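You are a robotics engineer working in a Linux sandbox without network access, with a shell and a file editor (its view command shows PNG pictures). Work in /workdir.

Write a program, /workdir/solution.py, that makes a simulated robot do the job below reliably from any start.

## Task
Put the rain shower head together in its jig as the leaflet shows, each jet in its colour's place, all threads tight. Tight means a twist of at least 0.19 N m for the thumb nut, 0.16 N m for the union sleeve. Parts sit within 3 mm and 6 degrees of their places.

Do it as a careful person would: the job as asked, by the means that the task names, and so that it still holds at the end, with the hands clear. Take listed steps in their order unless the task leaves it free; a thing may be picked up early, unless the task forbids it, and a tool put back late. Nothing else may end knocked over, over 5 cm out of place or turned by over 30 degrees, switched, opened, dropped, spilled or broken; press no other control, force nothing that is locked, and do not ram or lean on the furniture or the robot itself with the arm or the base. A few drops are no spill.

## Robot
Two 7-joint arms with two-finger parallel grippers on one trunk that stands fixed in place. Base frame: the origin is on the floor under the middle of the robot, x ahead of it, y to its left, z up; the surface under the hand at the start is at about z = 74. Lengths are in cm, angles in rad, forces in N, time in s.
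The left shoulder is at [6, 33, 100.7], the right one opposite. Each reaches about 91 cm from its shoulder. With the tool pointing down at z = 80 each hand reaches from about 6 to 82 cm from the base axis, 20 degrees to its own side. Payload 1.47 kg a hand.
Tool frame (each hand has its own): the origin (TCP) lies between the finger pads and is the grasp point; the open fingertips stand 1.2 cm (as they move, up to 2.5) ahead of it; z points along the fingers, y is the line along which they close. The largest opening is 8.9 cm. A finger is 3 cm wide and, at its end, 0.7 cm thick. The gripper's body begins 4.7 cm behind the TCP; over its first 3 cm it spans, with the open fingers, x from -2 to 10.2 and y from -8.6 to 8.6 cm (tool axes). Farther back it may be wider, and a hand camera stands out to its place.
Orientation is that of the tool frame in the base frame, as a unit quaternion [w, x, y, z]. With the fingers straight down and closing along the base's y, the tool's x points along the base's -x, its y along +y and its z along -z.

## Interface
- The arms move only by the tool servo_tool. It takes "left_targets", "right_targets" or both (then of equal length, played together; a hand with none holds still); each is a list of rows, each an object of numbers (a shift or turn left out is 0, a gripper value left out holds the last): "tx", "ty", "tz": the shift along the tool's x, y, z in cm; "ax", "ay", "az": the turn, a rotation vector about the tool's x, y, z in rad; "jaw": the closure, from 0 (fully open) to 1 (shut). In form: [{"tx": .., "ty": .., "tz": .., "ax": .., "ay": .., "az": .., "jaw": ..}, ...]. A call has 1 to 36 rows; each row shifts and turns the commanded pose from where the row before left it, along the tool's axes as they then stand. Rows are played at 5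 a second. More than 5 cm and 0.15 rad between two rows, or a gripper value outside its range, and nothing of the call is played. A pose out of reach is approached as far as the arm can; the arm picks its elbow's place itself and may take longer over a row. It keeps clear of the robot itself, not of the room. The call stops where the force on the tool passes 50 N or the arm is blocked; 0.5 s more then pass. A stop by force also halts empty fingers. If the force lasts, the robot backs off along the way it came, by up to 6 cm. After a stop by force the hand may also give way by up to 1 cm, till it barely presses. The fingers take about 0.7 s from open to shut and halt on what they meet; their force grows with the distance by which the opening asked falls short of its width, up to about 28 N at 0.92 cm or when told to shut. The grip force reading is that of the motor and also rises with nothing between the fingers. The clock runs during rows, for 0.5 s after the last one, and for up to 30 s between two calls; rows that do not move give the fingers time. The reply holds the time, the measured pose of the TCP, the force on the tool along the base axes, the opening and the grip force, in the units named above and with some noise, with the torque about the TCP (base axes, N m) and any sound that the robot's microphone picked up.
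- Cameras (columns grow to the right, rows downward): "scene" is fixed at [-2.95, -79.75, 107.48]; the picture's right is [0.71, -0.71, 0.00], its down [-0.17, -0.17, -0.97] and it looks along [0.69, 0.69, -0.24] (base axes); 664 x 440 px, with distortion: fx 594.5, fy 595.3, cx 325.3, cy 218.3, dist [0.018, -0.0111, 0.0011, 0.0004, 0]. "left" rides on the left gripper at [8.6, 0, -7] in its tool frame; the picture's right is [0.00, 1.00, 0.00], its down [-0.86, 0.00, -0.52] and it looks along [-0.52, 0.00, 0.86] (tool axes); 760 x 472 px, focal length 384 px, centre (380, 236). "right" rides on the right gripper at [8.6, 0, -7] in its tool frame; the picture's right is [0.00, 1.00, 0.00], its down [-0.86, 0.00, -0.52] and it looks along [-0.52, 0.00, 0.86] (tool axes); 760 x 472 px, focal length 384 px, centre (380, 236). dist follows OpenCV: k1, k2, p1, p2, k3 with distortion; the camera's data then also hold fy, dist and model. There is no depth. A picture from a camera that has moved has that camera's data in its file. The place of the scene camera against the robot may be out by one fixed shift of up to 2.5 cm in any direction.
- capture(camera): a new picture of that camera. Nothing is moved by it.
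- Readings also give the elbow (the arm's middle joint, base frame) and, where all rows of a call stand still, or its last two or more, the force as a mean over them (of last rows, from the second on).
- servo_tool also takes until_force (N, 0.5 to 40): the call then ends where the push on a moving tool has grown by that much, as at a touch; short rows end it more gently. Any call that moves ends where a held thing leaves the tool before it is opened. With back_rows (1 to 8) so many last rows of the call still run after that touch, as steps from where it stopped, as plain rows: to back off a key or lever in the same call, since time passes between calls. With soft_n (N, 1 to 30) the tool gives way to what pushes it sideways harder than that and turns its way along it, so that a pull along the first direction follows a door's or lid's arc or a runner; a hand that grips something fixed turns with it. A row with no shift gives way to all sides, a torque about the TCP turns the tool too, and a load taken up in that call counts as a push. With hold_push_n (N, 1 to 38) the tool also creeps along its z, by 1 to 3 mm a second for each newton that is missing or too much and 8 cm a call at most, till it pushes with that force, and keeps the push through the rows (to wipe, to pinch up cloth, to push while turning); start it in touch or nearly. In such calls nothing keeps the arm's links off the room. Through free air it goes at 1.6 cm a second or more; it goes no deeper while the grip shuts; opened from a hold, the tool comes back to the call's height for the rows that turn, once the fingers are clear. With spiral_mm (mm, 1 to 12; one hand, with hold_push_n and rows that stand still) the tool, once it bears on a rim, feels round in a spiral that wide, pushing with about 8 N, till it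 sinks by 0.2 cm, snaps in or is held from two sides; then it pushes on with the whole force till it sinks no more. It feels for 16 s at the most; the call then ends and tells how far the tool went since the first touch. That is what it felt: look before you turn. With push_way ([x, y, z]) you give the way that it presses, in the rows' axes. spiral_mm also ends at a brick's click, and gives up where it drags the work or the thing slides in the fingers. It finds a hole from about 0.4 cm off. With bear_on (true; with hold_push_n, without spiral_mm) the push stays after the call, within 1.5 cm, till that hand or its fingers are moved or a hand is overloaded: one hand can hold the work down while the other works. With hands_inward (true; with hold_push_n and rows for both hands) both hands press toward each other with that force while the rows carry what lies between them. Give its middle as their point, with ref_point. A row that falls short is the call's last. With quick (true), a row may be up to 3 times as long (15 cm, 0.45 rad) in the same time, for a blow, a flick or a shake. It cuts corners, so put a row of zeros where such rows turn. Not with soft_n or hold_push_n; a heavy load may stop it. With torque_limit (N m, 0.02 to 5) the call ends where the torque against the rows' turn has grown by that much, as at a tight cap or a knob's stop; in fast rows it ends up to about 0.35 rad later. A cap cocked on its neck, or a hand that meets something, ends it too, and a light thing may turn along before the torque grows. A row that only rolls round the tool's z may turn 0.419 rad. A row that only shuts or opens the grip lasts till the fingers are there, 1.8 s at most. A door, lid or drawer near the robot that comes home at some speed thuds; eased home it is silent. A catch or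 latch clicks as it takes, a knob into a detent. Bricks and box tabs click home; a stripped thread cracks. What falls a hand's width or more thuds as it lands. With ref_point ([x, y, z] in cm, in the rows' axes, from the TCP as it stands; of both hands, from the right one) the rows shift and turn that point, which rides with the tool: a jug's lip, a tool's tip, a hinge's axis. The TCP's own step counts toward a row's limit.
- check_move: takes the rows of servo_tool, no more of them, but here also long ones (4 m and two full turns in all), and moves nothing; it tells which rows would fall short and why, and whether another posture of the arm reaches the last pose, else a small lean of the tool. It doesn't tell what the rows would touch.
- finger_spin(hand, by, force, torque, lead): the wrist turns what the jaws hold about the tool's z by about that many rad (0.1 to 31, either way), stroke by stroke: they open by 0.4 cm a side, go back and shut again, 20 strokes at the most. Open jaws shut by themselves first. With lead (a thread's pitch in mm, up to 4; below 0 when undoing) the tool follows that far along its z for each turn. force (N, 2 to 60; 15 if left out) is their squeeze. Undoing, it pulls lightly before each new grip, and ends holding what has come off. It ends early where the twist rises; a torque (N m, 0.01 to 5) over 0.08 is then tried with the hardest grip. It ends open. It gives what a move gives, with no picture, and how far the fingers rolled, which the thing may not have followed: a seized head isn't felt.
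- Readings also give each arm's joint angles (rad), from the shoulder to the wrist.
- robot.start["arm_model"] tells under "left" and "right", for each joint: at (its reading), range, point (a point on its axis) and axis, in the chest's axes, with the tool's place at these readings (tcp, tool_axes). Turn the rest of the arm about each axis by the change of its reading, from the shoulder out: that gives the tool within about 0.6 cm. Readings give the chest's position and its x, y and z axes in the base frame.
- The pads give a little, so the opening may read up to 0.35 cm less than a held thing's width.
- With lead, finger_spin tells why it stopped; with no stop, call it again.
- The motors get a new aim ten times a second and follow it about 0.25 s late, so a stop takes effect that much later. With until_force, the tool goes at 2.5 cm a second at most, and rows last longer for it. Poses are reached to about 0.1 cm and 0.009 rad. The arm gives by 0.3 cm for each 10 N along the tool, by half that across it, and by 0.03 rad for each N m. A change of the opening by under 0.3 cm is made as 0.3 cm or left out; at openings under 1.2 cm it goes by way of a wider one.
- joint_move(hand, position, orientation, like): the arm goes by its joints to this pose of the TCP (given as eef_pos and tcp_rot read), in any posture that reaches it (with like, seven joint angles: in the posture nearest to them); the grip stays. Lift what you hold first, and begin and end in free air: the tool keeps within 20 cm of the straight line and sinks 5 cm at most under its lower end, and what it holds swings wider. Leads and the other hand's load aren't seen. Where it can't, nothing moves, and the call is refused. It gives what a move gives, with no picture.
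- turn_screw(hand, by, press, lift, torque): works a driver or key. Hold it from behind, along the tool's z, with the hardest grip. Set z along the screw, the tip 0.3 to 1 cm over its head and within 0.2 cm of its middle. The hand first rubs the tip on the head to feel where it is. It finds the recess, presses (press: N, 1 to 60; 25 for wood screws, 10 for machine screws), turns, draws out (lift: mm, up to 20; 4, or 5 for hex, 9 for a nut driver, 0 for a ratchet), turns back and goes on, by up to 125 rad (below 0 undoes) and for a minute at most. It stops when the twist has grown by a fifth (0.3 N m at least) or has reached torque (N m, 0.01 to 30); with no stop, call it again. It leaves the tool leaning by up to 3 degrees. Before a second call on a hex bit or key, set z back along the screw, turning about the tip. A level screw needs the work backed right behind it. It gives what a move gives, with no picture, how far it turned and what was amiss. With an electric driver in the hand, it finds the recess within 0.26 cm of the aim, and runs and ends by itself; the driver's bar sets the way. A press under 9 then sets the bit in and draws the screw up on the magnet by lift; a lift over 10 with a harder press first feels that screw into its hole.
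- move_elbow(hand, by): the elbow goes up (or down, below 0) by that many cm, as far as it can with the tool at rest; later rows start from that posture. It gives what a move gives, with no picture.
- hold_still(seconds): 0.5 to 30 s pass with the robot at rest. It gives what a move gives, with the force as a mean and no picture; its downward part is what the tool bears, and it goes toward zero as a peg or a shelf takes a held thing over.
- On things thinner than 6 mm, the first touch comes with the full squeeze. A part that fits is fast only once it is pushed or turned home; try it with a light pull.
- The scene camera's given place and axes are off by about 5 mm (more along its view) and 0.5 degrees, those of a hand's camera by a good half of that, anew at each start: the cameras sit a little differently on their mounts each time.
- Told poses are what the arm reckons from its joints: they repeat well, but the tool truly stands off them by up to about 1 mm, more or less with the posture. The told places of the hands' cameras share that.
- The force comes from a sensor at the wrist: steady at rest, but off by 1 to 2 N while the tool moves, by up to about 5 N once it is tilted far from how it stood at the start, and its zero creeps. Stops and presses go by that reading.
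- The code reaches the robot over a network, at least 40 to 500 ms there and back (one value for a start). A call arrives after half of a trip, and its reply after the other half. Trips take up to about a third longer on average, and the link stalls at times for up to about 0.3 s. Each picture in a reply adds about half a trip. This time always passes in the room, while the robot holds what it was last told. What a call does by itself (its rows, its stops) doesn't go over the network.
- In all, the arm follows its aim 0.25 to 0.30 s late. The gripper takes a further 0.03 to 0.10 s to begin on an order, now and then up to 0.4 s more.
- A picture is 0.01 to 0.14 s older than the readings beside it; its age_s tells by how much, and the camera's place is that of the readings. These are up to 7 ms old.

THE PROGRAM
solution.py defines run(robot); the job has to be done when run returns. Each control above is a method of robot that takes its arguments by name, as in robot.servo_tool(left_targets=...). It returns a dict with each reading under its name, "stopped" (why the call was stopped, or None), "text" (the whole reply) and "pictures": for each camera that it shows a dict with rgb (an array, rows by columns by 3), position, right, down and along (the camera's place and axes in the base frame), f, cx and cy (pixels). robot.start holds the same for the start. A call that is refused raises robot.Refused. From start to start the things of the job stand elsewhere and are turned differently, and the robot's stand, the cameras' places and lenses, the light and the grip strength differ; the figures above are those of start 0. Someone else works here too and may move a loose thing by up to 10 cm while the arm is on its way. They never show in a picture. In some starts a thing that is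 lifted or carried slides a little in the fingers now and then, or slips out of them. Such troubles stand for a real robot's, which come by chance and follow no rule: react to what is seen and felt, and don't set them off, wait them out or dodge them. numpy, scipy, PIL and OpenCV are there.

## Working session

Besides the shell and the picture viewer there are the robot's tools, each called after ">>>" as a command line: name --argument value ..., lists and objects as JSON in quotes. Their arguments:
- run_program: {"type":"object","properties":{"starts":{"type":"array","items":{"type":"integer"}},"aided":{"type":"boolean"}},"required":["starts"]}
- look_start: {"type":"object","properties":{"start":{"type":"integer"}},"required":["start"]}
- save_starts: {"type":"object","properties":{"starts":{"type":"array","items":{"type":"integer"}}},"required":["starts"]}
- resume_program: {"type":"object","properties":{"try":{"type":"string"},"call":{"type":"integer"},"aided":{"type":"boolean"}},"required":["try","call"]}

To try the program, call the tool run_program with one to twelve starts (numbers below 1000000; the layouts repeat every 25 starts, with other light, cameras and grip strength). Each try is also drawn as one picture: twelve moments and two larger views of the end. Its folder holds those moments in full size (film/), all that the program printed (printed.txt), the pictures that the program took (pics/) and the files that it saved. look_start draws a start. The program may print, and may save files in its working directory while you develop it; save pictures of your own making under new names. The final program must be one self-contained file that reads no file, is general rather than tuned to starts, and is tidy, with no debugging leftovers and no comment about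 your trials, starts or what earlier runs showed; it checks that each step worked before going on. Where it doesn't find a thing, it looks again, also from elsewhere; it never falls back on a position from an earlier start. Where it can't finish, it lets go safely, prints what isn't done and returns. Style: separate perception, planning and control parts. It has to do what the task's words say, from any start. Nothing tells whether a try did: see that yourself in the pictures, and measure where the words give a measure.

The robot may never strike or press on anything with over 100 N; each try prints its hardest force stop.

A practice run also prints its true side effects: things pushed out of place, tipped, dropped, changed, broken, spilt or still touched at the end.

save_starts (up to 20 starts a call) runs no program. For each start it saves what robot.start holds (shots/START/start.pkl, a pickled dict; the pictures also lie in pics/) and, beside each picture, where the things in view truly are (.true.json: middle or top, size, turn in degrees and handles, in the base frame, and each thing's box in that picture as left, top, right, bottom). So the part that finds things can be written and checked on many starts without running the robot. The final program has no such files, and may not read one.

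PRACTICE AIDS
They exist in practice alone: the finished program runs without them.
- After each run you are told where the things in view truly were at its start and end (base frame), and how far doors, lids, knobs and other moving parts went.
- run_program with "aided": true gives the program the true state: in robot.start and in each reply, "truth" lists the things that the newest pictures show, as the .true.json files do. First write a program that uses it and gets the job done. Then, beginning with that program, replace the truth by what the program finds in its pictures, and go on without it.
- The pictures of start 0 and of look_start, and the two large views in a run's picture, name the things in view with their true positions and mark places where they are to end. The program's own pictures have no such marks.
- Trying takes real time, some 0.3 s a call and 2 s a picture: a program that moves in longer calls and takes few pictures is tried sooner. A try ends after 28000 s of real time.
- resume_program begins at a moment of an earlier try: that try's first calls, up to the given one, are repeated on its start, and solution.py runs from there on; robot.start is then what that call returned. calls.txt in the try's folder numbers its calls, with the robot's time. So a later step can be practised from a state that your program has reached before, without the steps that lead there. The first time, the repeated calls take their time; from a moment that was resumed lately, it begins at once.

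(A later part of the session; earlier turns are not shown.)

```bash
cd /workdir; ls; wc -l src/*.py; cat build.sh
```

```text
build.sh
dev
pics
runs
shots
solution.py
src
src_v1
src_v2
src_v3
start0
   271 src/1_models.py
   455 src/2_perception.py
   174 src/3_scene.py
   455 src/4_planning.py
   171 src/5_control.py
   468 src/6_job.py
   111 src/9_dev.py
    10 src/x1.py
    15 src/x2.py
    14 src/x3.py
    37 src/x4.py
  2181 total
#!/bin/bash
# usage: build.sh [dev [experiment.py]]
cd /workdir; cat src/[1-8]_*.py > solution.py
[ -n "$1" ] && cat src/9_dev.py >> solution.py
[ -n "$2" ] && cat src/$2 >> solution.py
python3 -c "import solution" && wc -l solution.py
```

```bash
cd /workdir; cat src/6_job.py
```

```text
# =============================================================================
# The job
# =============================================================================

ATTEMPTS = 24               # for each seat; every new grip counts
MOST_TURNING = 70           # rad; no thread is longer
MOST_ROUNDS = 4             # of pulling a thread tight
TORQUE_MARGIN = 0.03
SURVEY_HEIGHT = TABLE_Z + 27
SURVEYS = [[(47, 17), (70, 17), (72, 44), (49, 44)],        # x, and y to each arm's own side
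           [(42, 33), (60, 52), (78, 30), (58, 30), (52, 4)]]


class Job:
    def __init__(self, robot):
        self.robot = robot
        self.arms = [Arm(robot, "right"), Arm(robot, "left")]
        self.seats = leaflet_steps()
        self.scene = None
        self.last_place = None      # of the part that was handled last

    @property
    def to_do(self):
        return [seat for seat in self.seats if not seat.done]

    def run(self):
        self.get_bearings()
        while self.to_do:
            seat = min((seat for seat in self.to_do if seat.shape is self.to_do[0].shape), key=lambda seat: seat.rounds)
            if seat.attempts == ATTEMPTS:
                raise Trouble(f"gave up on the {seat.shape.name}")
            seat.attempts += 1
            self.scene.variety = 0.5 * max(0, seat.attempts - 4)
            try:
                if not seat.part:
                    self.bring(seat)
                if seat.part and seat.thread:
                    self.tighten(seat)
            except (Trouble, self.robot.Refused) as trouble:
                print(f"{seat.shape.name}: {trouble}")
                self.let_go()
            if seat.done:
                self.scene.tried.clear()
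                print(f"{seat.shape.name}: fitted")

    def bring(self, seat):
        """Makes one move with a part for the seat: straight into it, or else to where it is easier to take."""
        if self.scene.missing(seat.shape):
            self.search(seat)
        if self.accept(seat):
            return
        thing, move, planner = self.choose(seat)
        self.scene.tried.append(move.pick)
        if planner is plan_nudge:
            self.nudge(thing, move)
        elif planner is plan_regrip:
            self.pick(thing, move)
            self.put_down(move)
        else:
            if seat.attempts > 1 or seat.shape not in KIT:
                self.inspect(move.arm, seat)
            self.pick(thing, move)
            goal = self.lay_seal(move, seat) if seat.shape is SEAL else self.insert(move, seat)
            move.arm.open(move.width + RELEASE_MARGIN)
            move.arm.go(move.arm.pose.raised(4 if seat.shape in KIT else 9), speed=1.5)
            self.confirm(seat.shape, goal, [move.arm.look()])
        self.accept(seat)

    def choose(self, seat):
        """A loose part for the seat, a move for it, and the planner that made the move."""
        scene = self.scene
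        things = sorted((thing for thing in scene.loose if thing.shape is seat.shape),
                        key=lambda thing: (not scene.on_jig(thing.middle), thing.upright, -thing.middle[1]))
        for thing in things:
            planners = [plan_regrip, plan_nudge]
            if not scene.on_jig(thing.middle):
                planners.insert(0, plan_fitting)
            elif seat.shape is SEAL and seat.holds(scene, thing, slack=5) and seat.attempts % 5:
                planners.reverse()
            for planner in planners:
                move = planner(scene, self.arms, thing, seat)
                if move:
                    return thing, move, planner
        scene.loose = [thing for thing in scene.loose if thing not in things]
        raise Trouble("there is no way to grip it" if things else "it is nowhere in sight")

    def accept(self, seat):
        """Counts a loose part that sits in the seat as fitted. Tells whether the seat is filled."""
        for thing in self.scene.loose:
            if seat.holds(self.scene, thing):
                self.scene.loose.remove(thing)
                self.scene.built.append(thing)
                seat.part = thing
                break
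        return seat.part is not None

    def vacate(self, seat):
        self.scene.built.remove(seat.part)
        seat.part = None

    # ---- getting about ----

    def travel(self, arm, goal, opening=None):
        """Brings the arm to goal over whatever stands between, with the other arm out of the way."""
        for other in self.arms:
            if other is not arm and not other.resting:
                self.retire(other)
        with suppress(OutOfReach):
            if arm.held or not arm.wound_up:
                self.follow_route(arm, goal, opening)
            if arm.held or not arm.wound_up:
                return
        self.retire(arm)
        self.follow_route(arm, goal, opening)

    def retire(self, arm):
        with suppress(OutOfReach):
            self.follow_route(arm, arm.rest)
        arm.unwind()

    def follow_route(self, arm, goal, opening=None):
        way = [goal]
        if self.scene:
            balls = [hand_balls(arm.opening), part_balls(arm.held) if arm.held else hand_balls(opening or 0)]
            way = Room(self.scene).route(arm.shoulder, arm.pose, goal, np.vstack(balls))
        if way is None:
            raise Trouble(f"the {arm.side} arm has no clear way")
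        arm.go(*way, speed=CARRY_SPEED if arm.held else FREE_SPEED, opening=opening)

    def let_go(self):
        """Empties the hands, onto the table if there is a way, and brings them to rest."""
        for arm in self.arms:
            for _ in range(3):
                move = plan_put_down(self.scene, arm) if arm.held else None
                if move:
                    self.scene.variety += 1.5
                    with suppress(Trouble, self.robot.Refused):
                        self.put_down(move)
        for arm in self.arms:
            if arm.held:
                with suppress(Trouble, self.robot.Refused):
                    arm.go(arm.pose.raised(TABLE_Z + 2.5 - arm.pose.p[2]), speed=0.4, until_force=3)
            if arm.held or not arm.resting:
                self.last_place = arm.pose.p
                with suppress(Trouble, self.robot.Refused):
                    arm.open(arm.opening + RELEASE_MARGIN)
                    arm.go(arm.pose.raised(LOOK_HEIGHT))
                with suppress(Trouble, self.robot.Refused):
                    self.retire(arm)

    # ---- looking ----

    def survey(self, places):
        views = []
        for arm in self.arms:
            for x, y in places:
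                self.travel(arm, Pose([x, y * arm.sign, SURVEY_HEIGHT], hand_rotation(0, 30 * DEG)), 0)
                views.append(arm.look(wait=False))
        return views

    def look_round(self, point, height, count, arms=None):
        """Views of the point from up to count sides, by the nearest of the arms that gets there."""
        views = []
        for arm in sorted(arms or self.arms, key=lambda arm: flat_distance(arm.shoulder, point)):
            for pose in viewpoints(self.scene, arm, point, height, count - len(views)):
                with suppress(Trouble):
                    self.travel(arm, pose, 0)
                    views.append(arm.look())
            if len(views) == count:
                break
        return views

    def get_bearings(self):
        """Finds the jig, the leaflet and the parts, and calibrates the cameras on the face plate."""
        views = [View(self.robot.start["pictures"][arm.side], arm.camera, arm.opening) for arm in self.arms]
        for arm in self.arms:
            arm.face_forward()
            arm.unwind()
        for places in SURVEYS:
            views += self.survey(places)
            plate, leaflet = find_flat(face_plate(), views, TABLE_Z + PLATE_LEVEL), find_leaflet(views)
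            if plate.score > 0.2 and leaflet:
                break
        else:
            raise Trouble("the jig and its leaflet are not in sight")
        plate = plate.pose.raised(TABLE_Z + PLATE_LEVEL - plate.pose.p[2])
        self.scene, self.last_place = Scene(views, plate, leaflet), plate.p
        for arm in self.arms[::-1]:
            close = self.look_round(plate.p, 12, 4, [arm])
            far = [view for view in views if view.camera is arm.camera and view.sees(plate(HOLES)).all()]
            own = calibrate(arm.camera, close + far, plate) if close else plate
            if match(face_plate(), own, close)[0] < LIKELY:
                raise Trouble(f"the {arm.side} camera doesn't make out the face plate")
            arm.camera.offset = plate.p - own.p
            self.scene.plate = Pose(plate.p, own.R)
        self.scene.take_stock(views)
        for shape in (SEAL, COVER, *KIT):
            for _ in range(self.scene.missing(shape)):
                self.examine(self.scene.leads(shape, views)[:3])
        self.scene.note_clutter(views)

    def search(self, seat):
        """Looks for a missing part: round the place where it was, in its seat, then all over the table."""
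        def leads():
            yield from self.scene.leads(seat.shape, self.look_round(xyz(*self.last_place[:2], TABLE_Z), 16, 3))[:3]
            yield Thing(seat.shape, seat.pose(self.scene))
            for places in SURVEYS:
                yield from self.scene.leads(seat.shape, self.survey(places))[:3]
        self.examine(leads())

    def examine(self, guesses):
        """Looks at one guess after the other from several sides till it is sure of a part,
        and lists the likeliest as loose."""
        found = []
        for guess in guesses:
            self.scene.loose.append(guess)
            try:
                views = self.look_round(guess.middle, 7 if guess.shape in KIT else 11, 3)
            finally:
                self.scene.loose.remove(guess)
            found += self.scene.identify(guess, views) if views else []
            if found and best(found).score > SURE:
                break
        if found:
            self.scene.loose.append(best(found))

    def confirm(self, shape, goal, views):
        """Lists the part that should be at goal, after a closer look if the views leave a doubt."""
        self.last_place, thing = goal.p, find_seated(shape, goal, views) if views else None
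        if thing:
            self.scene.loose.append(thing)
        else:
            self.examine([Thing(shape, goal)])

    def inspect(self, arm, seat):
        """Checks that the parts that lie open and unfastened in the shower head are still in their seats."""
        earlier = self.seats[:self.seats.index(seat)][::-1]
        exposed = list(itertools.takewhile(lambda other: not other.thread and other.shape is not COVER, earlier))
        if not exposed:
            return
        views = self.look_round(self.scene.plate(seat.foot * UP), 11, 1, [arm])
        if seat.shape in ON_PLATE:
            self.locate(seat, views)
        for other in exposed if seat.shape in ON_PLATE else exposed[:1]:
            goal = other.pose(self.scene) if seat.shape in ON_PLATE else other.part.pose
            self.vacate(other)
            self.confirm(other.shape, goal, views)
            if not self.accept(other):
                raise Trouble(f"the {other.shape.name} has left its seat")

    def locate(self, seat, views):
        """Where the seat is now: the face plate has some play in the jig."""
        scene, goal = self.scene, seat.pose(self.scene)
        if views and seat.shape in ON_PLATE:
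            filled = [i for i, hole in enumerate(scene.plate(HOLES))
                      if any(flat_distance(hole, thing.middle) < 1 for thing in scene.built if thing.shape in KIT)]
            seen = settle(face_plate(filled), scene.plate, views, 0.4, [1, 1, 0.03, 0, 0, 0.03])
            if seen.score > 0.25:
                scene.plate = seen.pose.raised(scene.plate.p[2] - seen.pose.p[2])
                return seat.pose(scene)
        elif views:
            mark = {NUT: STUD_END, LIMITER: SPIGOT, BALL_JOINT: LIMITER}.get(seat.shape, PIPE_END)
            seen = settle(mark, goal.raised(seat.entry - mark.height), views, 0.5, [1, 1, 0.01, 0, 0, 0])
            if seen.score > 0.25:
                return Pose([*seen.pose.p[:2], goal.p[2]], goal.R)
        raise Trouble("its seat can't be made out")

    # ---- handling ----

    def pick(self, thing, move):
        """Looks at the thing from close by and grips it."""
        arm, shape = move.arm, thing.shape
        self.travel(arm, move.pick.raised(LOOK_HEIGHT), move.width + GRIP_MARGIN)
        seen = settle(shape, thing.pose, [arm.look()], 0.8)
        self.scene.loose.remove(thing)
        if seen.score < min(LIKELY, 0.6 * thing.score):
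            raise Trouble("it is no longer where it was")
        pick = move.pick.shifted(seen.middle - thing.middle)
        if shape not in KIT or 35 * DEG < thing.pose.tilt < 145 * DEG:
            pick = seen.pose @ thing.pose.inverse() @ move.pick
        if arm.go(pick.raised(0.7), speed=0.5, until_force=5):
            raise Trouble("the fingers meet something")
        arm.trim()
        if arm.go(pick, speed=0.4, until_force=5):
            arm.go(arm.pose.raised(0.1))
        if arm.pose.p[2] > pick.p[2] + 0.4 or not arm.grip(move.width, 0.75 if shape in JET_FOR_HOLE else None):
            raise Trouble("the fingers don't get hold of it")
        view = arm.look(wait=False)
        held = as_held(seen, view.tool).pose
        held.p[1] = as_held(seen, pick).pose.p[1]
        axes = turn(view.tool.yaw * UP)
        seen = settle(shape, view.tool @ held, [view], 0.15, [0.15, 0.1, 0.02, 0.01, 0.02, 0.05], axes)
        arm.held = Thing(shape, view.tool.inverse() @ seen.pose, seen.score)

    @staticmethod
    def check_hold(arm, width, view):
        """Makes sure that the part still lies in the fingers as it was gripped."""
        if not arm.grips(width):
            arm.held = arm.held if arm.opening > max(0.15, width - 0.65) else None
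            raise Trouble("it has slipped")
        if arm.held.shape is BALL_JOINT and arm.held.pose.tilt < 135 * DEG:
            arm.held.pose = find_sagged(arm.held, view).pose
        seen = find_held(arm.held, view)
        if np.linalg.norm(seen.middle - arm.held.middle) > 0.13 or seen.score < 0.45 * arm.held.score:
            raise Trouble("it has slid in the fingers")
        if seen.shape in KIT:
            view.hide(view.tool(part_balls(seen)[:, :3]), 3)

    def put_down(self, move):
        arm, held = move.arm, move.arm.held
        self.travel(arm, move.place.raised(1.5))
        for _ in range(3):
            if arm.pose.p[2] > move.place.p[2] + 0.15:
                arm.go(move.place.raised(-0.3), speed=0.15, until_force=2.5)
        left = Thing(held.shape, arm.pose @ held.pose)
        arm.open(move.width + GRIP_MARGIN)
        arm.go(arm.pose.raised(LOOK_HEIGHT), speed=1.5)
        self.last_place = left.middle
        self.examine([left])

    def nudge(self, thing, move):
        arm = move.arm
        self.travel(arm, move.pick.raised(3), 0)
        if arm.go(move.pick, speed=0.4, until_force=5):
            raise Trouble("the fingers meet something")
        self.scene.loose.remove(thing)
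        arm.go(move.place, speed=0.15, until_force=3.5)
        pushed = max(0, flat_distance(arm.pose.p, move.pick.p) - 1.5) * unit(move.place.p - move.pick.p)
        arm.go(move.pick, move.pick.raised(LOOK_HEIGHT), speed=1.0)
        self.last_place = thing.middle
        self.examine([Thing(thing.shape, thing.pose.shifted(pushed))])

    def insert(self, move, seat):
        """Lowers the held part into its seat. Returns where that is."""
        arm, shape, goal = move.arm, seat.shape, seat.pose(self.scene)
        hover = move.place.raised(seat.entry + 2.5)
        if shape in KIT:
            hover = sighting(hover, goal.p + seat.entry * UP, 0.05)
        hover = Room(self.scene).lift_clear(hover, np.vstack([hand_balls(arm.opening), part_balls(arm.held)]))
        for attempt in range(3):
            self.travel(arm, hover)
            view = arm.look()
            self.check_hold(arm, move.width, view)
            if shape in KIT:
                goal = self.locate(seat, [view])
            home = aligned(arm.held, move.place, goal)
            arm.go(home.raised(arm.pose.p[2] - home.p[2]), home.raised(seat.entry + 0.7), speed=1.5)
            arm.align(home.raised(seat.entry + 0.35))
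            arm.go(home.raised(seat.entry + 0.2), home.raised(-0.4), speed=0.15, until_force=3)
            if arm.pose.p[2] - home.p[2] > 0.25:
                arm.push(4, soft_n=1)
            if arm.pose.p[2] - home.p[2] > 0.25 and attempt:
                arm.push(8, spiral_mm=3)
            if arm.pose.p[2] - home.p[2] < 0.25:
                arm.push(4 if seat.thread else 8, soft_n=1.5)
                return goal
        raise Trouble("it doesn't go in")

    def lay_seal(self, move, seat):
        """Lays the held seal frame round the studs. Returns where its seat is."""
        arm, goal = move.arm, seat.pose(self.scene)
        self.travel(arm, move.place.raised(seat.entry + 3))
        self.check_hold(arm, move.width, arm.look())
        home = aligned(arm.held, move.place, goal)
        over, behind, hooked, level = hook_poses(arm.held, home)
        arm.align(over)
        if arm.go(behind, speed=0.4, until_force=4) or arm.go(hooked, speed=0.4, until_force=10):
            arm.go(behind.raised(arm.pose.p[2] - behind.p[2]), over, speed=1.0)
            raise Trouble("it catches on a stud")
        arm.go(level, speed=0.3, until_force=15)
        arm.go(home.raised(-0.3), speed=0.15, until_force=5)
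        return goal

    # ---- threads ----

    def tighten(self, seat):
        """Runs the thread down and pulls it tight. As each nut draws the cover down and may so free
        the others, like threads count as tight only after a round in which none of them was loose."""
        thing, thread = seat.part, seat.thread
        level = seat.pose(self.scene).p[2] - thread.length
        home = Thing(thing.shape, Pose([*thing.middle[:2], level]))
        stroke = plan_stroke(self.scene, self.arms, home)
        if not stroke:
            raise Trouble("there is no room to turn it")
        arm, width, views = stroke.arm, thing.shape.hold.width, []
        for yaw in (max(stroke.last, stroke.first - 130 * DEG), stroke.first):
            self.travel(arm, stroke.pose(home, yaw).raised(4.5), width + RELEASE_MARGIN)
            views.append(arm.look())
        thing.pose = best(settle(thing.shape, home.pose.raised(rise), views, 0.5, [1, 1, 0.3, 0, 0, 0])
                          for rise in (0, thread.length)).pose
        home.pose = Pose([*thing.middle[:2], level])
        if arm.go(stroke.pose(home, stroke.first), speed=0.5, until_force=5):
            raise Trouble("the fingers don't get round it")
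        rise = 0 if seat.rounds else min(thing.pose.p[2] - level, thread.length)
        turned, tight = self.run_down(stroke, home, thread.torque, thread.angle(rise))
        if tight and turned > thread.angle(rise - 0.3):
            thing.pose, seat.tight = home.pose, True
            seat.rounds += 1
            for other in self.seats:
                if turned and other.shape is seat.shape and other.rounds < MOST_ROUNDS:
                    other.tight = False
            arm.go(arm.aim.raised(4), speed=1.5)
            return
        if rise > 0.3 and self.take_off(stroke, home, turned + 3 if tight else 0):
            self.vacate(seat)
            arm.held = as_held(thing, stroke.pose(home, stroke.first))
        raise Trouble("its thread binds" if tight else "it doesn't come tight")

    def run_down(self, stroke, thing, torque, due):
        """Turns the thing in a light grip, stroke by stroke, till it bears the torque, as it should
        from the angle due on. Returns how far that was, and whether it does."""
        arm, width = stroke.arm, thing.shape.hold.width
        start, *arc = stroke.arc(thing, stroke.first, stroke.last)
        turned, stopped = 0, False
        while turned < MOST_TURNING:
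            if stopped or turned >= due:
                if self.wrench(stroke, thing, torque, 14 if turned >= 0.85 * due else 3):
                    return turned, True
                arm.play(stroke.arc(thing, arm.yaw, stroke.first))
            arm.trim()
            stopped = arm.play([start, width - 0.6, *arc], torque_limit=0.1)
            turned += max(stroke.first - arm.yaw, 0.5)
            arm.play([width + RELEASE_MARGIN, *stroke.arc(thing, arm.yaw, stroke.first)])
        return turned, False

    @staticmethod
    def wrench(stroke, thing, torque, patience):
        """Turns the thing on in a hard grip, little by little, and tells whether it bore the torque.
        The pads twist a knurled part hardest as they ride off a flat, and hardly at all just before
        the next: so it stops as they do, or else after as many slack steps as patience allows."""
        arm, axis, width = stroke.arm, thing.pose.p, thing.shape.hold.width
        arm.trim()
        zero = arm.twist(axis)
        arm.grip(width)
        borne, snug, enough = [], arm.opening, torque + 4 * TORQUE_MARGIN
        while patience and arm.grips(width) and arm.yaw > max(stroke.last - 0.15, stroke.first - 1.5):
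            arm.play([arm.aim.turned(-0.03 * UP, axis)])
            borne.append(arm.twist(axis) - zero)
            if max(borne[:-1], default=0) > enough and (arm.opening > snug + 0.02 or borne[-1] < 0.6 * max(borne)):
                break
            if borne[-1] < 0.1:
                borne, snug, enough = [], arm.opening, torque + TORQUE_MARGIN
                patience -= 1
        arm.open(width + RELEASE_MARGIN)
        return max(borne, default=0) + zero - arm.twist(axis) > torque + TORQUE_MARGIN

    @staticmethod
    def take_off(stroke, thing, angle):
        """Turns the thing back by angle and pulls at it lightly. Tells whether it came off."""
        arm, width = stroke.arm, thing.shape.hold.width
        arc = stroke.arc(thing, stroke.first, stroke.last)
        arm.play(stroke.arc(thing, arm.yaw, stroke.first))
        for _ in range(int(np.ceil(angle / (stroke.first - stroke.last)))):
            arm.play([width + RELEASE_MARGIN, *arc])
            arm.trim()
            arm.play([0, *arc[::-1]])
        return arm.grip(width) and not arm.go(arm.aim.raised(1.5), speed=0.15, until_force=3)


def run(robot):
    job = Job(robot)
    try:
        job.run()
    except (Trouble, robot.Refused) as trouble:
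        print(f"Stopped: {trouble}. Not done: {', '.join(seat.shape.name for seat in job.to_do)}.")
    job.let_go()
```

```bash
cd /workdir; cat src/1_models.py src/5_control.py
```

```text
"""Assembles the rain shower head in its jig with two arms and their hand cameras.

The file has five parts: models of the things, perception, planning, control and
the job itself. Lengths are in cm, angles in rad, forces in N and torques in N m.
"""
import copy
import itertools
from contextlib import suppress
from dataclasses import dataclass

import cv2
import numpy as np
from scipy.ndimage import distance_transform_edt, map_coordinates, maximum_filter
from scipy.optimize import least_squares
from scipy.spatial.transform import Rotation

# =============================================================================
# Models
# =============================================================================

DEG = np.pi / 180
UP = np.array([0.0, 0.0, 1.0])
TABLE_Z = 74.0
MAX_OPENING = 8.89
LEAFLET_HALF, LEAFLET_HEIGHT, LEAFLET_SLOPE = 21.0, 27.0, 63 * DEG


def unit(v):
    v = np.asarray(v, float)
    return v / np.maximum(np.linalg.norm(v, axis=-1, keepdims=True), 1e-9)


def xyz(x, y, z):
    return np.stack(np.broadcast_arrays(x, y, z), axis=-1).astype(float)


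def turn(vector):
    return Rotation.from_rotvec(vector).as_matrix()


def heading(yaw):
    return xyz(np.cos(yaw), np.sin(yaw), 0)


def leaning(tilt, yaw):
    """The turn that tips what is upright by tilt toward yaw."""
    return turn(tilt * heading(yaw + np.pi / 2))


def bearing(v):
    return np.arctan2(v[1], v[0])


def wrap(angle, period=2 * np.pi):
    return (angle + period / 2) % period - period / 2


def flat_distance(a, b):
    return float(np.hypot(a[0] - b[0], a[1] - b[1]))


class Pose:
    """A rigid placement: calling it maps points from its own frame to the outer one."""

    def __init__(self, p, R=None):
        self.p = np.array(p, float)
        self.R = np.eye(3) if R is None else R

    def __call__(self, points):
        return np.asarray(points) @ self.R.T + self.p

    def __matmul__(self, other):
        return Pose(self(other.p), self.R @ other.R)

    def inverse(self):
        return Pose(-self.p @ self.R, self.R.T)

    def shifted(self, by):
        return Pose(self.p + by, self.R)

    def raised(self, by):
        return self.shifted(by * UP)

    def turned(self, vector, about):
        R = turn(vector)
        return Pose(about + R @ (self.p - about), R @ self.R)

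    @property
    def axis(self):
        return self.R[:, 2]

    @property
    def tilt(self):
        return float(np.arccos(np.clip(self.R[2, 2], -1, 1)))

    @property
    def yaw(self):
        return bearing(self.R[:, 0])


def circle(radius, z, x=0.0, y=0.0):
    """Edge elements of a level circle: rows of a point and its tangent."""
    a = np.linspace(0, 2 * np.pi, int(14 + 14 * radius), endpoint=False)
    return np.hstack([radius * heading(a) + [x, y, z], heading(a + np.pi / 2)])


def line(start, end, step=0.3):
    start, end = np.asarray(start, float), np.asarray(end, float)
    n = max(1, int(np.linalg.norm(end - start) / step))
    points = start + np.outer((np.arange(n) + 0.5) / n, end - start)
    return np.hstack([points, np.tile(unit(end - start), (n, 1))])


def corners(half, z=0.0):
    return xyz(half * np.array([1, -1, -1, 1]), half * np.array([1, 1, -1, -1]), z)


def square(half, z):
    c = corners(half, z)
    return np.vstack([line(c[i - 1], c[i], 0.6) for i in range(4)])


@dataclass
class Hold:
    """Where a part is gripped: its width there, and two heights over its foot."""
    width: float
    lowest: float           # of the finger pads
    pinch: float            # of the middle of the gripped face


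class Round:
    """A turned part, standing on its foot at the origin: cylinders (radius, from, to)."""

    def __init__(self, name, colour, sections, bores=(0, 0), ball=None, rests=(), steady=0.0, hold=None):
        self.name, self.colour, self.sections, self.hold = name, colour, sections, hold
        self.steady = steady        # let go within this tilt, it falls back on its foot
        self.ball = ball            # radius and height of a spherical section
        self.rests = rests          # tilts at which it can lie on a level surface
        self.height = sections[-1][2]
        self.middle = UP * self.height / 2
        self._z = np.arange(-0.1, self.height + 0.1, 0.02)
        self._r = np.full_like(self._z, -1.0)
        for r, z0, z1 in sections:
            self._r[(self._z > z0 + 0.02) & (self._z < z1 - 0.02)] = r
        if ball:
            bulge = ball[0] ** 2 - (self._z - ball[1]) ** 2
            self._r = np.where(bulge > 0, np.maximum(self._r, np.sqrt(abs(bulge))), self._r)
        self.radius = self._r.max()
        radii = [0] + [r for r, _, _ in sections] + [0]
        rims = [circle(r, z) for r, z in zip(bores, (0, self.height)) if r]
        for i, (r, z0, z1) in enumerate(sections):
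            rims += [circle(r, z) for z, beside in ((z0, radii[i]), (z1, radii[i + 2])) if r > beside]
        self._rims = np.vstack(rims)
        ends = ((sections[0][0], bores[0], 0), (sections[-1][0], bores[1], self.height))
        self._skin = np.vstack([circle((r + bore) / 2, z) for r, bore, z in ends]
                               + [circle(r, (z0 + z1) / 2) for r, z0, z1 in sections])[:, :3]

    def _in_sight(self, points, eye):
        steps = np.geomspace(0.08, 5.0, 26)[:, None, None]
        way = points + steps * unit(eye - points)
        inside = np.hypot(way[..., 0], way[..., 1]) < np.interp(way[..., 2], self._z, self._r) - 0.03
        return ~inside.any(axis=0)

    def edges(self, eye):
        """The rims and outlines that show from eye."""
        found = [self._rims]
        for (r, z0, z1), side in itertools.product(self.sections, (-1, 1)):
            if np.hypot(*eye[:2]) > r + 0.15 * abs(eye[2]):
                at = r * heading(bearing(eye) + side * np.arccos(r / np.hypot(*eye[:2])))
                found.append(line(at + z0 * UP, at + z1 * UP))
        if self.ball:
            facing = Rotation.align_vectors([eye - self.ball[1] * UP], [UP])[0].as_matrix()
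            ring = circle(self.ball[0], 0)
            found.append(np.hstack([ring[:, :3] @ facing.T + self.ball[1] * UP, ring[:, 3:] @ facing.T]))
        found = np.vstack(found)
        return found[self._in_sight(found[:, :3], eye)]

    def skin(self, eye):
        """Surface points that show the part's colour from eye."""
        return self._skin[self._in_sight(self._skin, eye)]

    def depth(self, tilt):
        """How far the lowest point lies under the middle at this tilt."""
        solid = self._r > 0
        along = (self.middle[2] - self._z[solid]) * np.cos(tilt) + 0.03 * abs(np.cos(tilt))
        return float((along + self._r[solid] * np.sin(tilt)).max())

    def resting(self, middle, floor, tilt=0.0, yaw=0.0):
        """The pose on a level floor, with the top leaning toward yaw."""
        R = leaning(tilt, yaw)
        return Pose([middle[0], middle[1], floor + self.depth(tilt)] - R @ self.middle, R)


class Flat:
    """A square part: fixed edges, and round posts that stand on it."""

    def __init__(self, name, colour, half, height, rims, skin, posts=(), hold=None):
        self.name, self.colour, self.half, self.height, self.hold = name, colour, half, height, hold
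        self.middle = UP * height / 2
        self._rims, self._skin, self._posts = np.vstack(rims), skin, posts

    def edges(self, eye):
        return np.vstack([self._rims] + [post.edges(eye - at) + [*at, 0, 0, 0] for post, at in self._posts])

    def skin(self, eye):
        return self._skin


def jet(name, colour):
    return Round(name, colour, [(1.12, 0, 0.6), (1.45, 0.6, 0.85), (0.88, 0.85, 2.0)], (0.48, 0.48),
                 rests=(61 * DEG, 115 * DEG), steady=32 * DEG, hold=Hold(1.76, 1.05, 1.55))


RAIN_JET, MIST_JET, MASSAGE_JET = jet("rain jet", "blue"), jet("mist jet", "white"), jet("massage jet", "red")
NUT = Round("thumb nut", "gold", [(0.9, 0, 0.4), (1.24, 0.4, 1.5)], (0.3, 0.3),
            rests=(90 * DEG,), steady=32 * DEG, hold=Hold(2.54, 0.28, 0.95))
LIMITER = Round("flow limiter", "green", [(0.81, 0, 0.7), (1.25, 0.7, 1.6)], (0.45, 0.47),
                rests=(58 * DEG, 90 * DEG), steady=22 * DEG, hold=Hold(2.5, 0.8, 1.15))
BALL_JOINT = Round("ball joint", "gold", [(0.38, 0, 0.5), (0.74, 2.12, 4.7)], (0, 0.57), ball=(1.06, 1.35),
                   rests=(96 * DEG,), hold=Hold(1.46, 3.0, 3.8))
SLEEVE = Round("union sleeve", "steel", [(1.75, 0, 3.5)], (1.35, 0.875),
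               rests=(90 * DEG,), steady=22 * DEG, hold=Hold(3.5, 1.5, 2.3))
FILTER = Round("inlet filter", "gold", [(0.47, 0, 1.03), (0.92, 1.03, 2.0)], (0, 0.38),
               rests=(64 * DEG, 90 * DEG), steady=5 * DEG, hold=Hold(1.9, 1.1, 1.5))
KIT = {RAIN_JET: 4, MIST_JET: 4, MASSAGE_JET: 1, NUT: 4, LIMITER: 1, BALL_JOINT: 1, SLEEVE: 1, FILTER: 1}

# The face plate's frame has its origin in the middle of its upper face.
PLATE_LEVEL = 0.95          # that face over the table
RIM_HEIGHT = 0.6
JIG_HALF = 9.4
HOLE_PITCH, HOLE_RADIUS = 4.2, 1.19
HOLES = [xyz(i, k, 0) * HOLE_PITCH for i in (1, 0, -1) for k in (1, 0, -1)]
JET_FOR_HOLE = [(MASSAGE_JET, MIST_JET, RAIN_JET)[np.count_nonzero(hole)] for hole in HOLES]
SEAL_WALL = 7.22            # from the seal frame's middle to the middle of a wall
STUD_FEET = corners(6.3)
STUD = Round("stud", "gold", [(0.27, 0, 3.05)])
STUD_END = Round("stud end", "gold", [(0.28, 0, 1.0)])
SPIGOT = Round("spigot", "gold", [(1.31, 0, 2.43)], (0, 0.89))
PIPE_END = Round("pipe end", "gold", [(0.73, 0, 1.0)], (0, 0.56))
STUD_POSTS = [(STUD, foot) for foot in STUD_FEET]
STUD_SKIN = np.vstack([STUD_FEET + z * UP for z in (2.3, 2.6, 2.9)])

COVER = Flat("back cover", "steel", 8.0, 1.34, [square(8.0, 1.34)] + [circle(0.4, 1.34, *at[:2]) for at in STUD_FEET],
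             square(7.0, 1.34)[::3, :3], [(SPIGOT, 1.34 * UP)], Hold(2.6, 1.7, 2.7))
SEAL = Flat("seal frame", "orange", 7.45, 1.6, [square(7.45, 1.6), square(7.0, 1.6)], square(SEAL_WALL, 1.6)[:, :3],
            hold=Hold(0.45, 0.75, 1.2))
JIG = Flat("jig", "black", JIG_HALF, RIM_HEIGHT,
           [square(half, z) for half, z in ((7.7, RIM_HEIGHT), (8.0, RIM_HEIGHT), (JIG_HALF, 0), (JIG_HALF, -PLATE_LEVEL))],
           square(8.7, 0)[:, :3])
ON_PLATE = (RAIN_JET, MIST_JET, MASSAGE_JET, SEAL, COVER)


def face_plate(filled=()):
    """The face plate as it looks with jets in the holes of these numbers."""
    rims = [circle(1.45, 0.3, *at[:2]) if i in filled else circle(HOLE_RADIUS, 0, *at[:2])
            for i, at in enumerate(HOLES)]
    return Flat("face plate", "gold", 8.0, 0.0, rims, STUD_SKIN, STUD_POSTS)


def fingertip(opening):
    """How far the fingertips stand ahead of the TCP; they swing on links 5.5 cm long."""
    return np.sqrt(5.5 ** 2 - (opening / 2 - 0.9) ** 2) - 2.98


def finger_blocks(opening):
    """The corners of the convex pieces of both fingers, in the tool frame."""
    pieces = [(1.5, 0.0, 4.2, 0.7, 0.7), (0.6, 0.8, 4.2, 1.35, 1.35), (1.9, 4.1, 7.5, 1.2, 4.2)]
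    return [np.array([[x, side * (opening / 2 + y), fingertip(opening) - back]
                      for back, thick in ((front, thin), (rear, thick))
                      for y in (0, thick) for x in (-half, half)])
            for side in (-1, 1) for half, front, rear, thin, thick in pieces]


# =============================================================================
# Control
# =============================================================================

MAX_ROWS = 36
EASY_POSTURE = [0.0, 0.3, 0.0, 1.7, 0.0, 1.0, 0.0]


class Trouble(Exception):
    """A step didn't go as planned; it may be tried again."""


class OutOfReach(Trouble):
    """The arm, in the posture that it has, didn't get to its aim."""


def jaw(opening):
    return {"jaw": float(np.clip(1 - opening / MAX_OPENING, 0, 1))}


def row(start, goal):
    step = start.inverse() @ goal
    values = np.r_[step.p, Rotation.from_matrix(step.R).as_rotvec()].round(5)
    return {key: float(value) for key, value in zip(("tx", "ty", "tz", "ax", "ay", "az"), values) if value}


def eased(rows_at_full_speed):
    """The share of a way that is done after each row, with a gentle start and end."""
    for count in itertools.count(1):
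        speeds = np.minimum(np.minimum(np.arange(1, count + 1) / 2, np.arange(count, 0, -1) / 3), 1)
        if speeds.sum() >= rows_at_full_speed:
            return np.cumsum(speeds) / speeds.sum()


class Arm:
    """One arm with its gripper and camera. Its poses are in the frame that both arms share."""

    def __init__(self, robot, side):
        self.robot, self.side = robot, side
        self.sign = 1 if side == "left" else -1
        self.shoulder = np.add(robot.start["chest position"], robot.start["arm_model"][side]["point"][0])
        self.rest = Pose([59, 56 * self.sign, TABLE_Z + 16], hand_rotation(20 * DEG * self.sign, 0))
        self.camera = Camera()
        self.reading_offset = np.zeros(3)
        self.held = None        # the part between the fingers, with its pose in the tool frame
        self.read(robot.start)
        self.aim = self.pose    # where the rows played so far should have brought the tool

    def read(self, reply):
        w, x, y, z = reply[f"{self.side}_tcp_rot"]
        self.pose = Pose(reply[f"{self.side}_eef_pos"] + self.reading_offset, Rotation.from_quat([x, y, z, w]).as_matrix())
        self.force, self.torque, self.joints = (np.array(reply[f"{self.side}_{name}"])
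                                                for name in ("ft_force", "torque", "joint angles"))
        self.opening = reply[f"{self.side}_gripper_width"]

    @property
    def yaw(self):
        return hand_angles(self.pose, self.shoulder)[0]

    @property
    def resting(self):
        return flat_distance(self.pose.p, self.rest.p) < 3 and self.pose.p[2] > self.rest.p[2] - 1

    @property
    def wound_up(self):
        """Whether the joints have drifted so far that the arm no longer has its full reach."""
        return bool((abs(self.joints[:5:2]) > [2.1, 2.1, 1.75]).any())

    def play(self, steps, opening=None, **options):
        """Plays the steps, each a tool pose or an opening of the fingers; opening is taken on
        the way. Tells whether one of the options ended them early."""
        rows = []
        for step in steps:
            if isinstance(step, Pose):
                rows.append(row(self.aim, step))
                self.aim = step
            else:
                rows.append(jaw(step))
        if opening is not None:
            rows[len(rows) // 2].update(jaw(opening))
        stopped = None
        while rows and not stopped:
            reply = self.robot.servo_tool(**{f"{self.side}_targets": rows[:MAX_ROWS]}, **options)
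            self.read(reply)
            rows, stopped = rows[MAX_ROWS:], reply["stopped"]
        if stopped or "out of reach" in reply["text"]:
            self.aim = self.pose
        if stopped and "left the tool" in stopped:
            self.held = None
            raise Trouble(f"it slipped out of the {self.side} hand")
        if stopped and not options:
            raise Trouble(f"the {self.side} arm {stopped}")
        return bool(stopped)

    def go(self, *goals, speed=FREE_SPEED, **options):
        """Moves through the goals. Tells whether one of the options ended the move early."""
        poses = [self.aim]
        for goal in goals:
            swing = np.linalg.norm(hand_angles(goal, self.shoulder) - hand_angles(poses[-1], self.shoulder))
            length = max(np.linalg.norm(goal.p - poses[-1].p) / speed, swing / TURN_SPEED)
            if length > 0.02 or goal is goals[-1]:
                poses += between(poses[-1], goal, self.shoulder, eased(length))
        ended_early = self.play(poses[1:], **options)
        if not ended_early and np.linalg.norm(self.pose.p - goals[-1].p) > 1.5:
            self.aim = self.pose
            raise OutOfReach(f"the {self.side} arm fell short of its aim")
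        return ended_early

    def trim(self):
        """In free air: takes in part of what the tool stands off its aim. The rest is chance."""
        self.aim = between(self.aim, self.pose, self.shoulder, [0.6])[0]

    def align(self, goal):
        """Moves to goal, in free air, as exactly as the arm can."""
        for _ in range(4):
            self.go(goal, speed=1.5)
            self.trim()
            if flat_distance(self.pose.p, goal.p) < 0.07 and abs(self.pose.p[2] - goal.p[2]) < 0.12:
                break

    def look(self, wait=True):
        """Takes a picture, by default once the arm has come to rest in free air."""
        if wait:
            self.play([self.aim])
            self.trim()
        view = View(self.robot.capture(camera=self.side)["pictures"][self.side], self.camera, self.opening)
        shift = view.tool.p - self.pose.p
        self.reading_offset += shift
        self.pose, self.aim = view.tool, self.aim.shifted(shift)
        return view

    def face_forward(self):
        """From the start: goes to rest, rolling the camera round the way that the wrist's range allows."""
        start, yaw = self.aim, self.aim.yaw
        yaw += 2 * np.pi * round((self.joints[-1] - yaw) / (2 * np.pi))
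        self.play([Pose(start.p + ramp(share, 0, np.array([0.8, 0.8, 1])) * (self.rest.p - start.p),
                        turn(share * (self.rest.yaw - yaw) * UP) @ start.R) for share in eased(28)], 0)

    def unwind(self):
        """At its rest: takes an easy posture again, if it can, where joints have drifted toward their ends."""
        if abs(self.joints[::2]).max() > 1.6:
            x, y, z, w = Rotation.from_matrix(self.rest.R).as_quat()
            with suppress(self.robot.Refused):
                self.read(self.robot.joint_move(hand=self.side, position=self.rest.raised(3).p.tolist(),
                                                orientation=[float(v) for v in (w, x, y, z)], like=EASY_POSTURE))
            self.aim = self.pose

    def push(self, force, **options):
        """Bears down with this force."""
        self.play([self.aim] * 5, hold_push_n=force, push_way=(-self.pose.R[2]).tolist(), **options)
        self.aim = self.pose

    def grip(self, width, squeeze=None):
        """Shuts the fingers on something this wide, by squeeze more than that or else with
        full force. Tells whether they met it."""
        self.play([width + 0.45, width - squeeze if squeeze else 0])
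        return self.grips(width)

    def grips(self, width):
        return max(0.15, width - 0.5) < self.opening < width + 0.35

    def open(self, opening):
        self.held = None
        self.play([opening])
        self.aim = self.pose

    def twist(self, axis_point):
        """The torque on the tool about the upright line through axis_point."""
        return self.torque[2] + np.cross(self.pose.p - axis_point, self.force)[2] / 100
```

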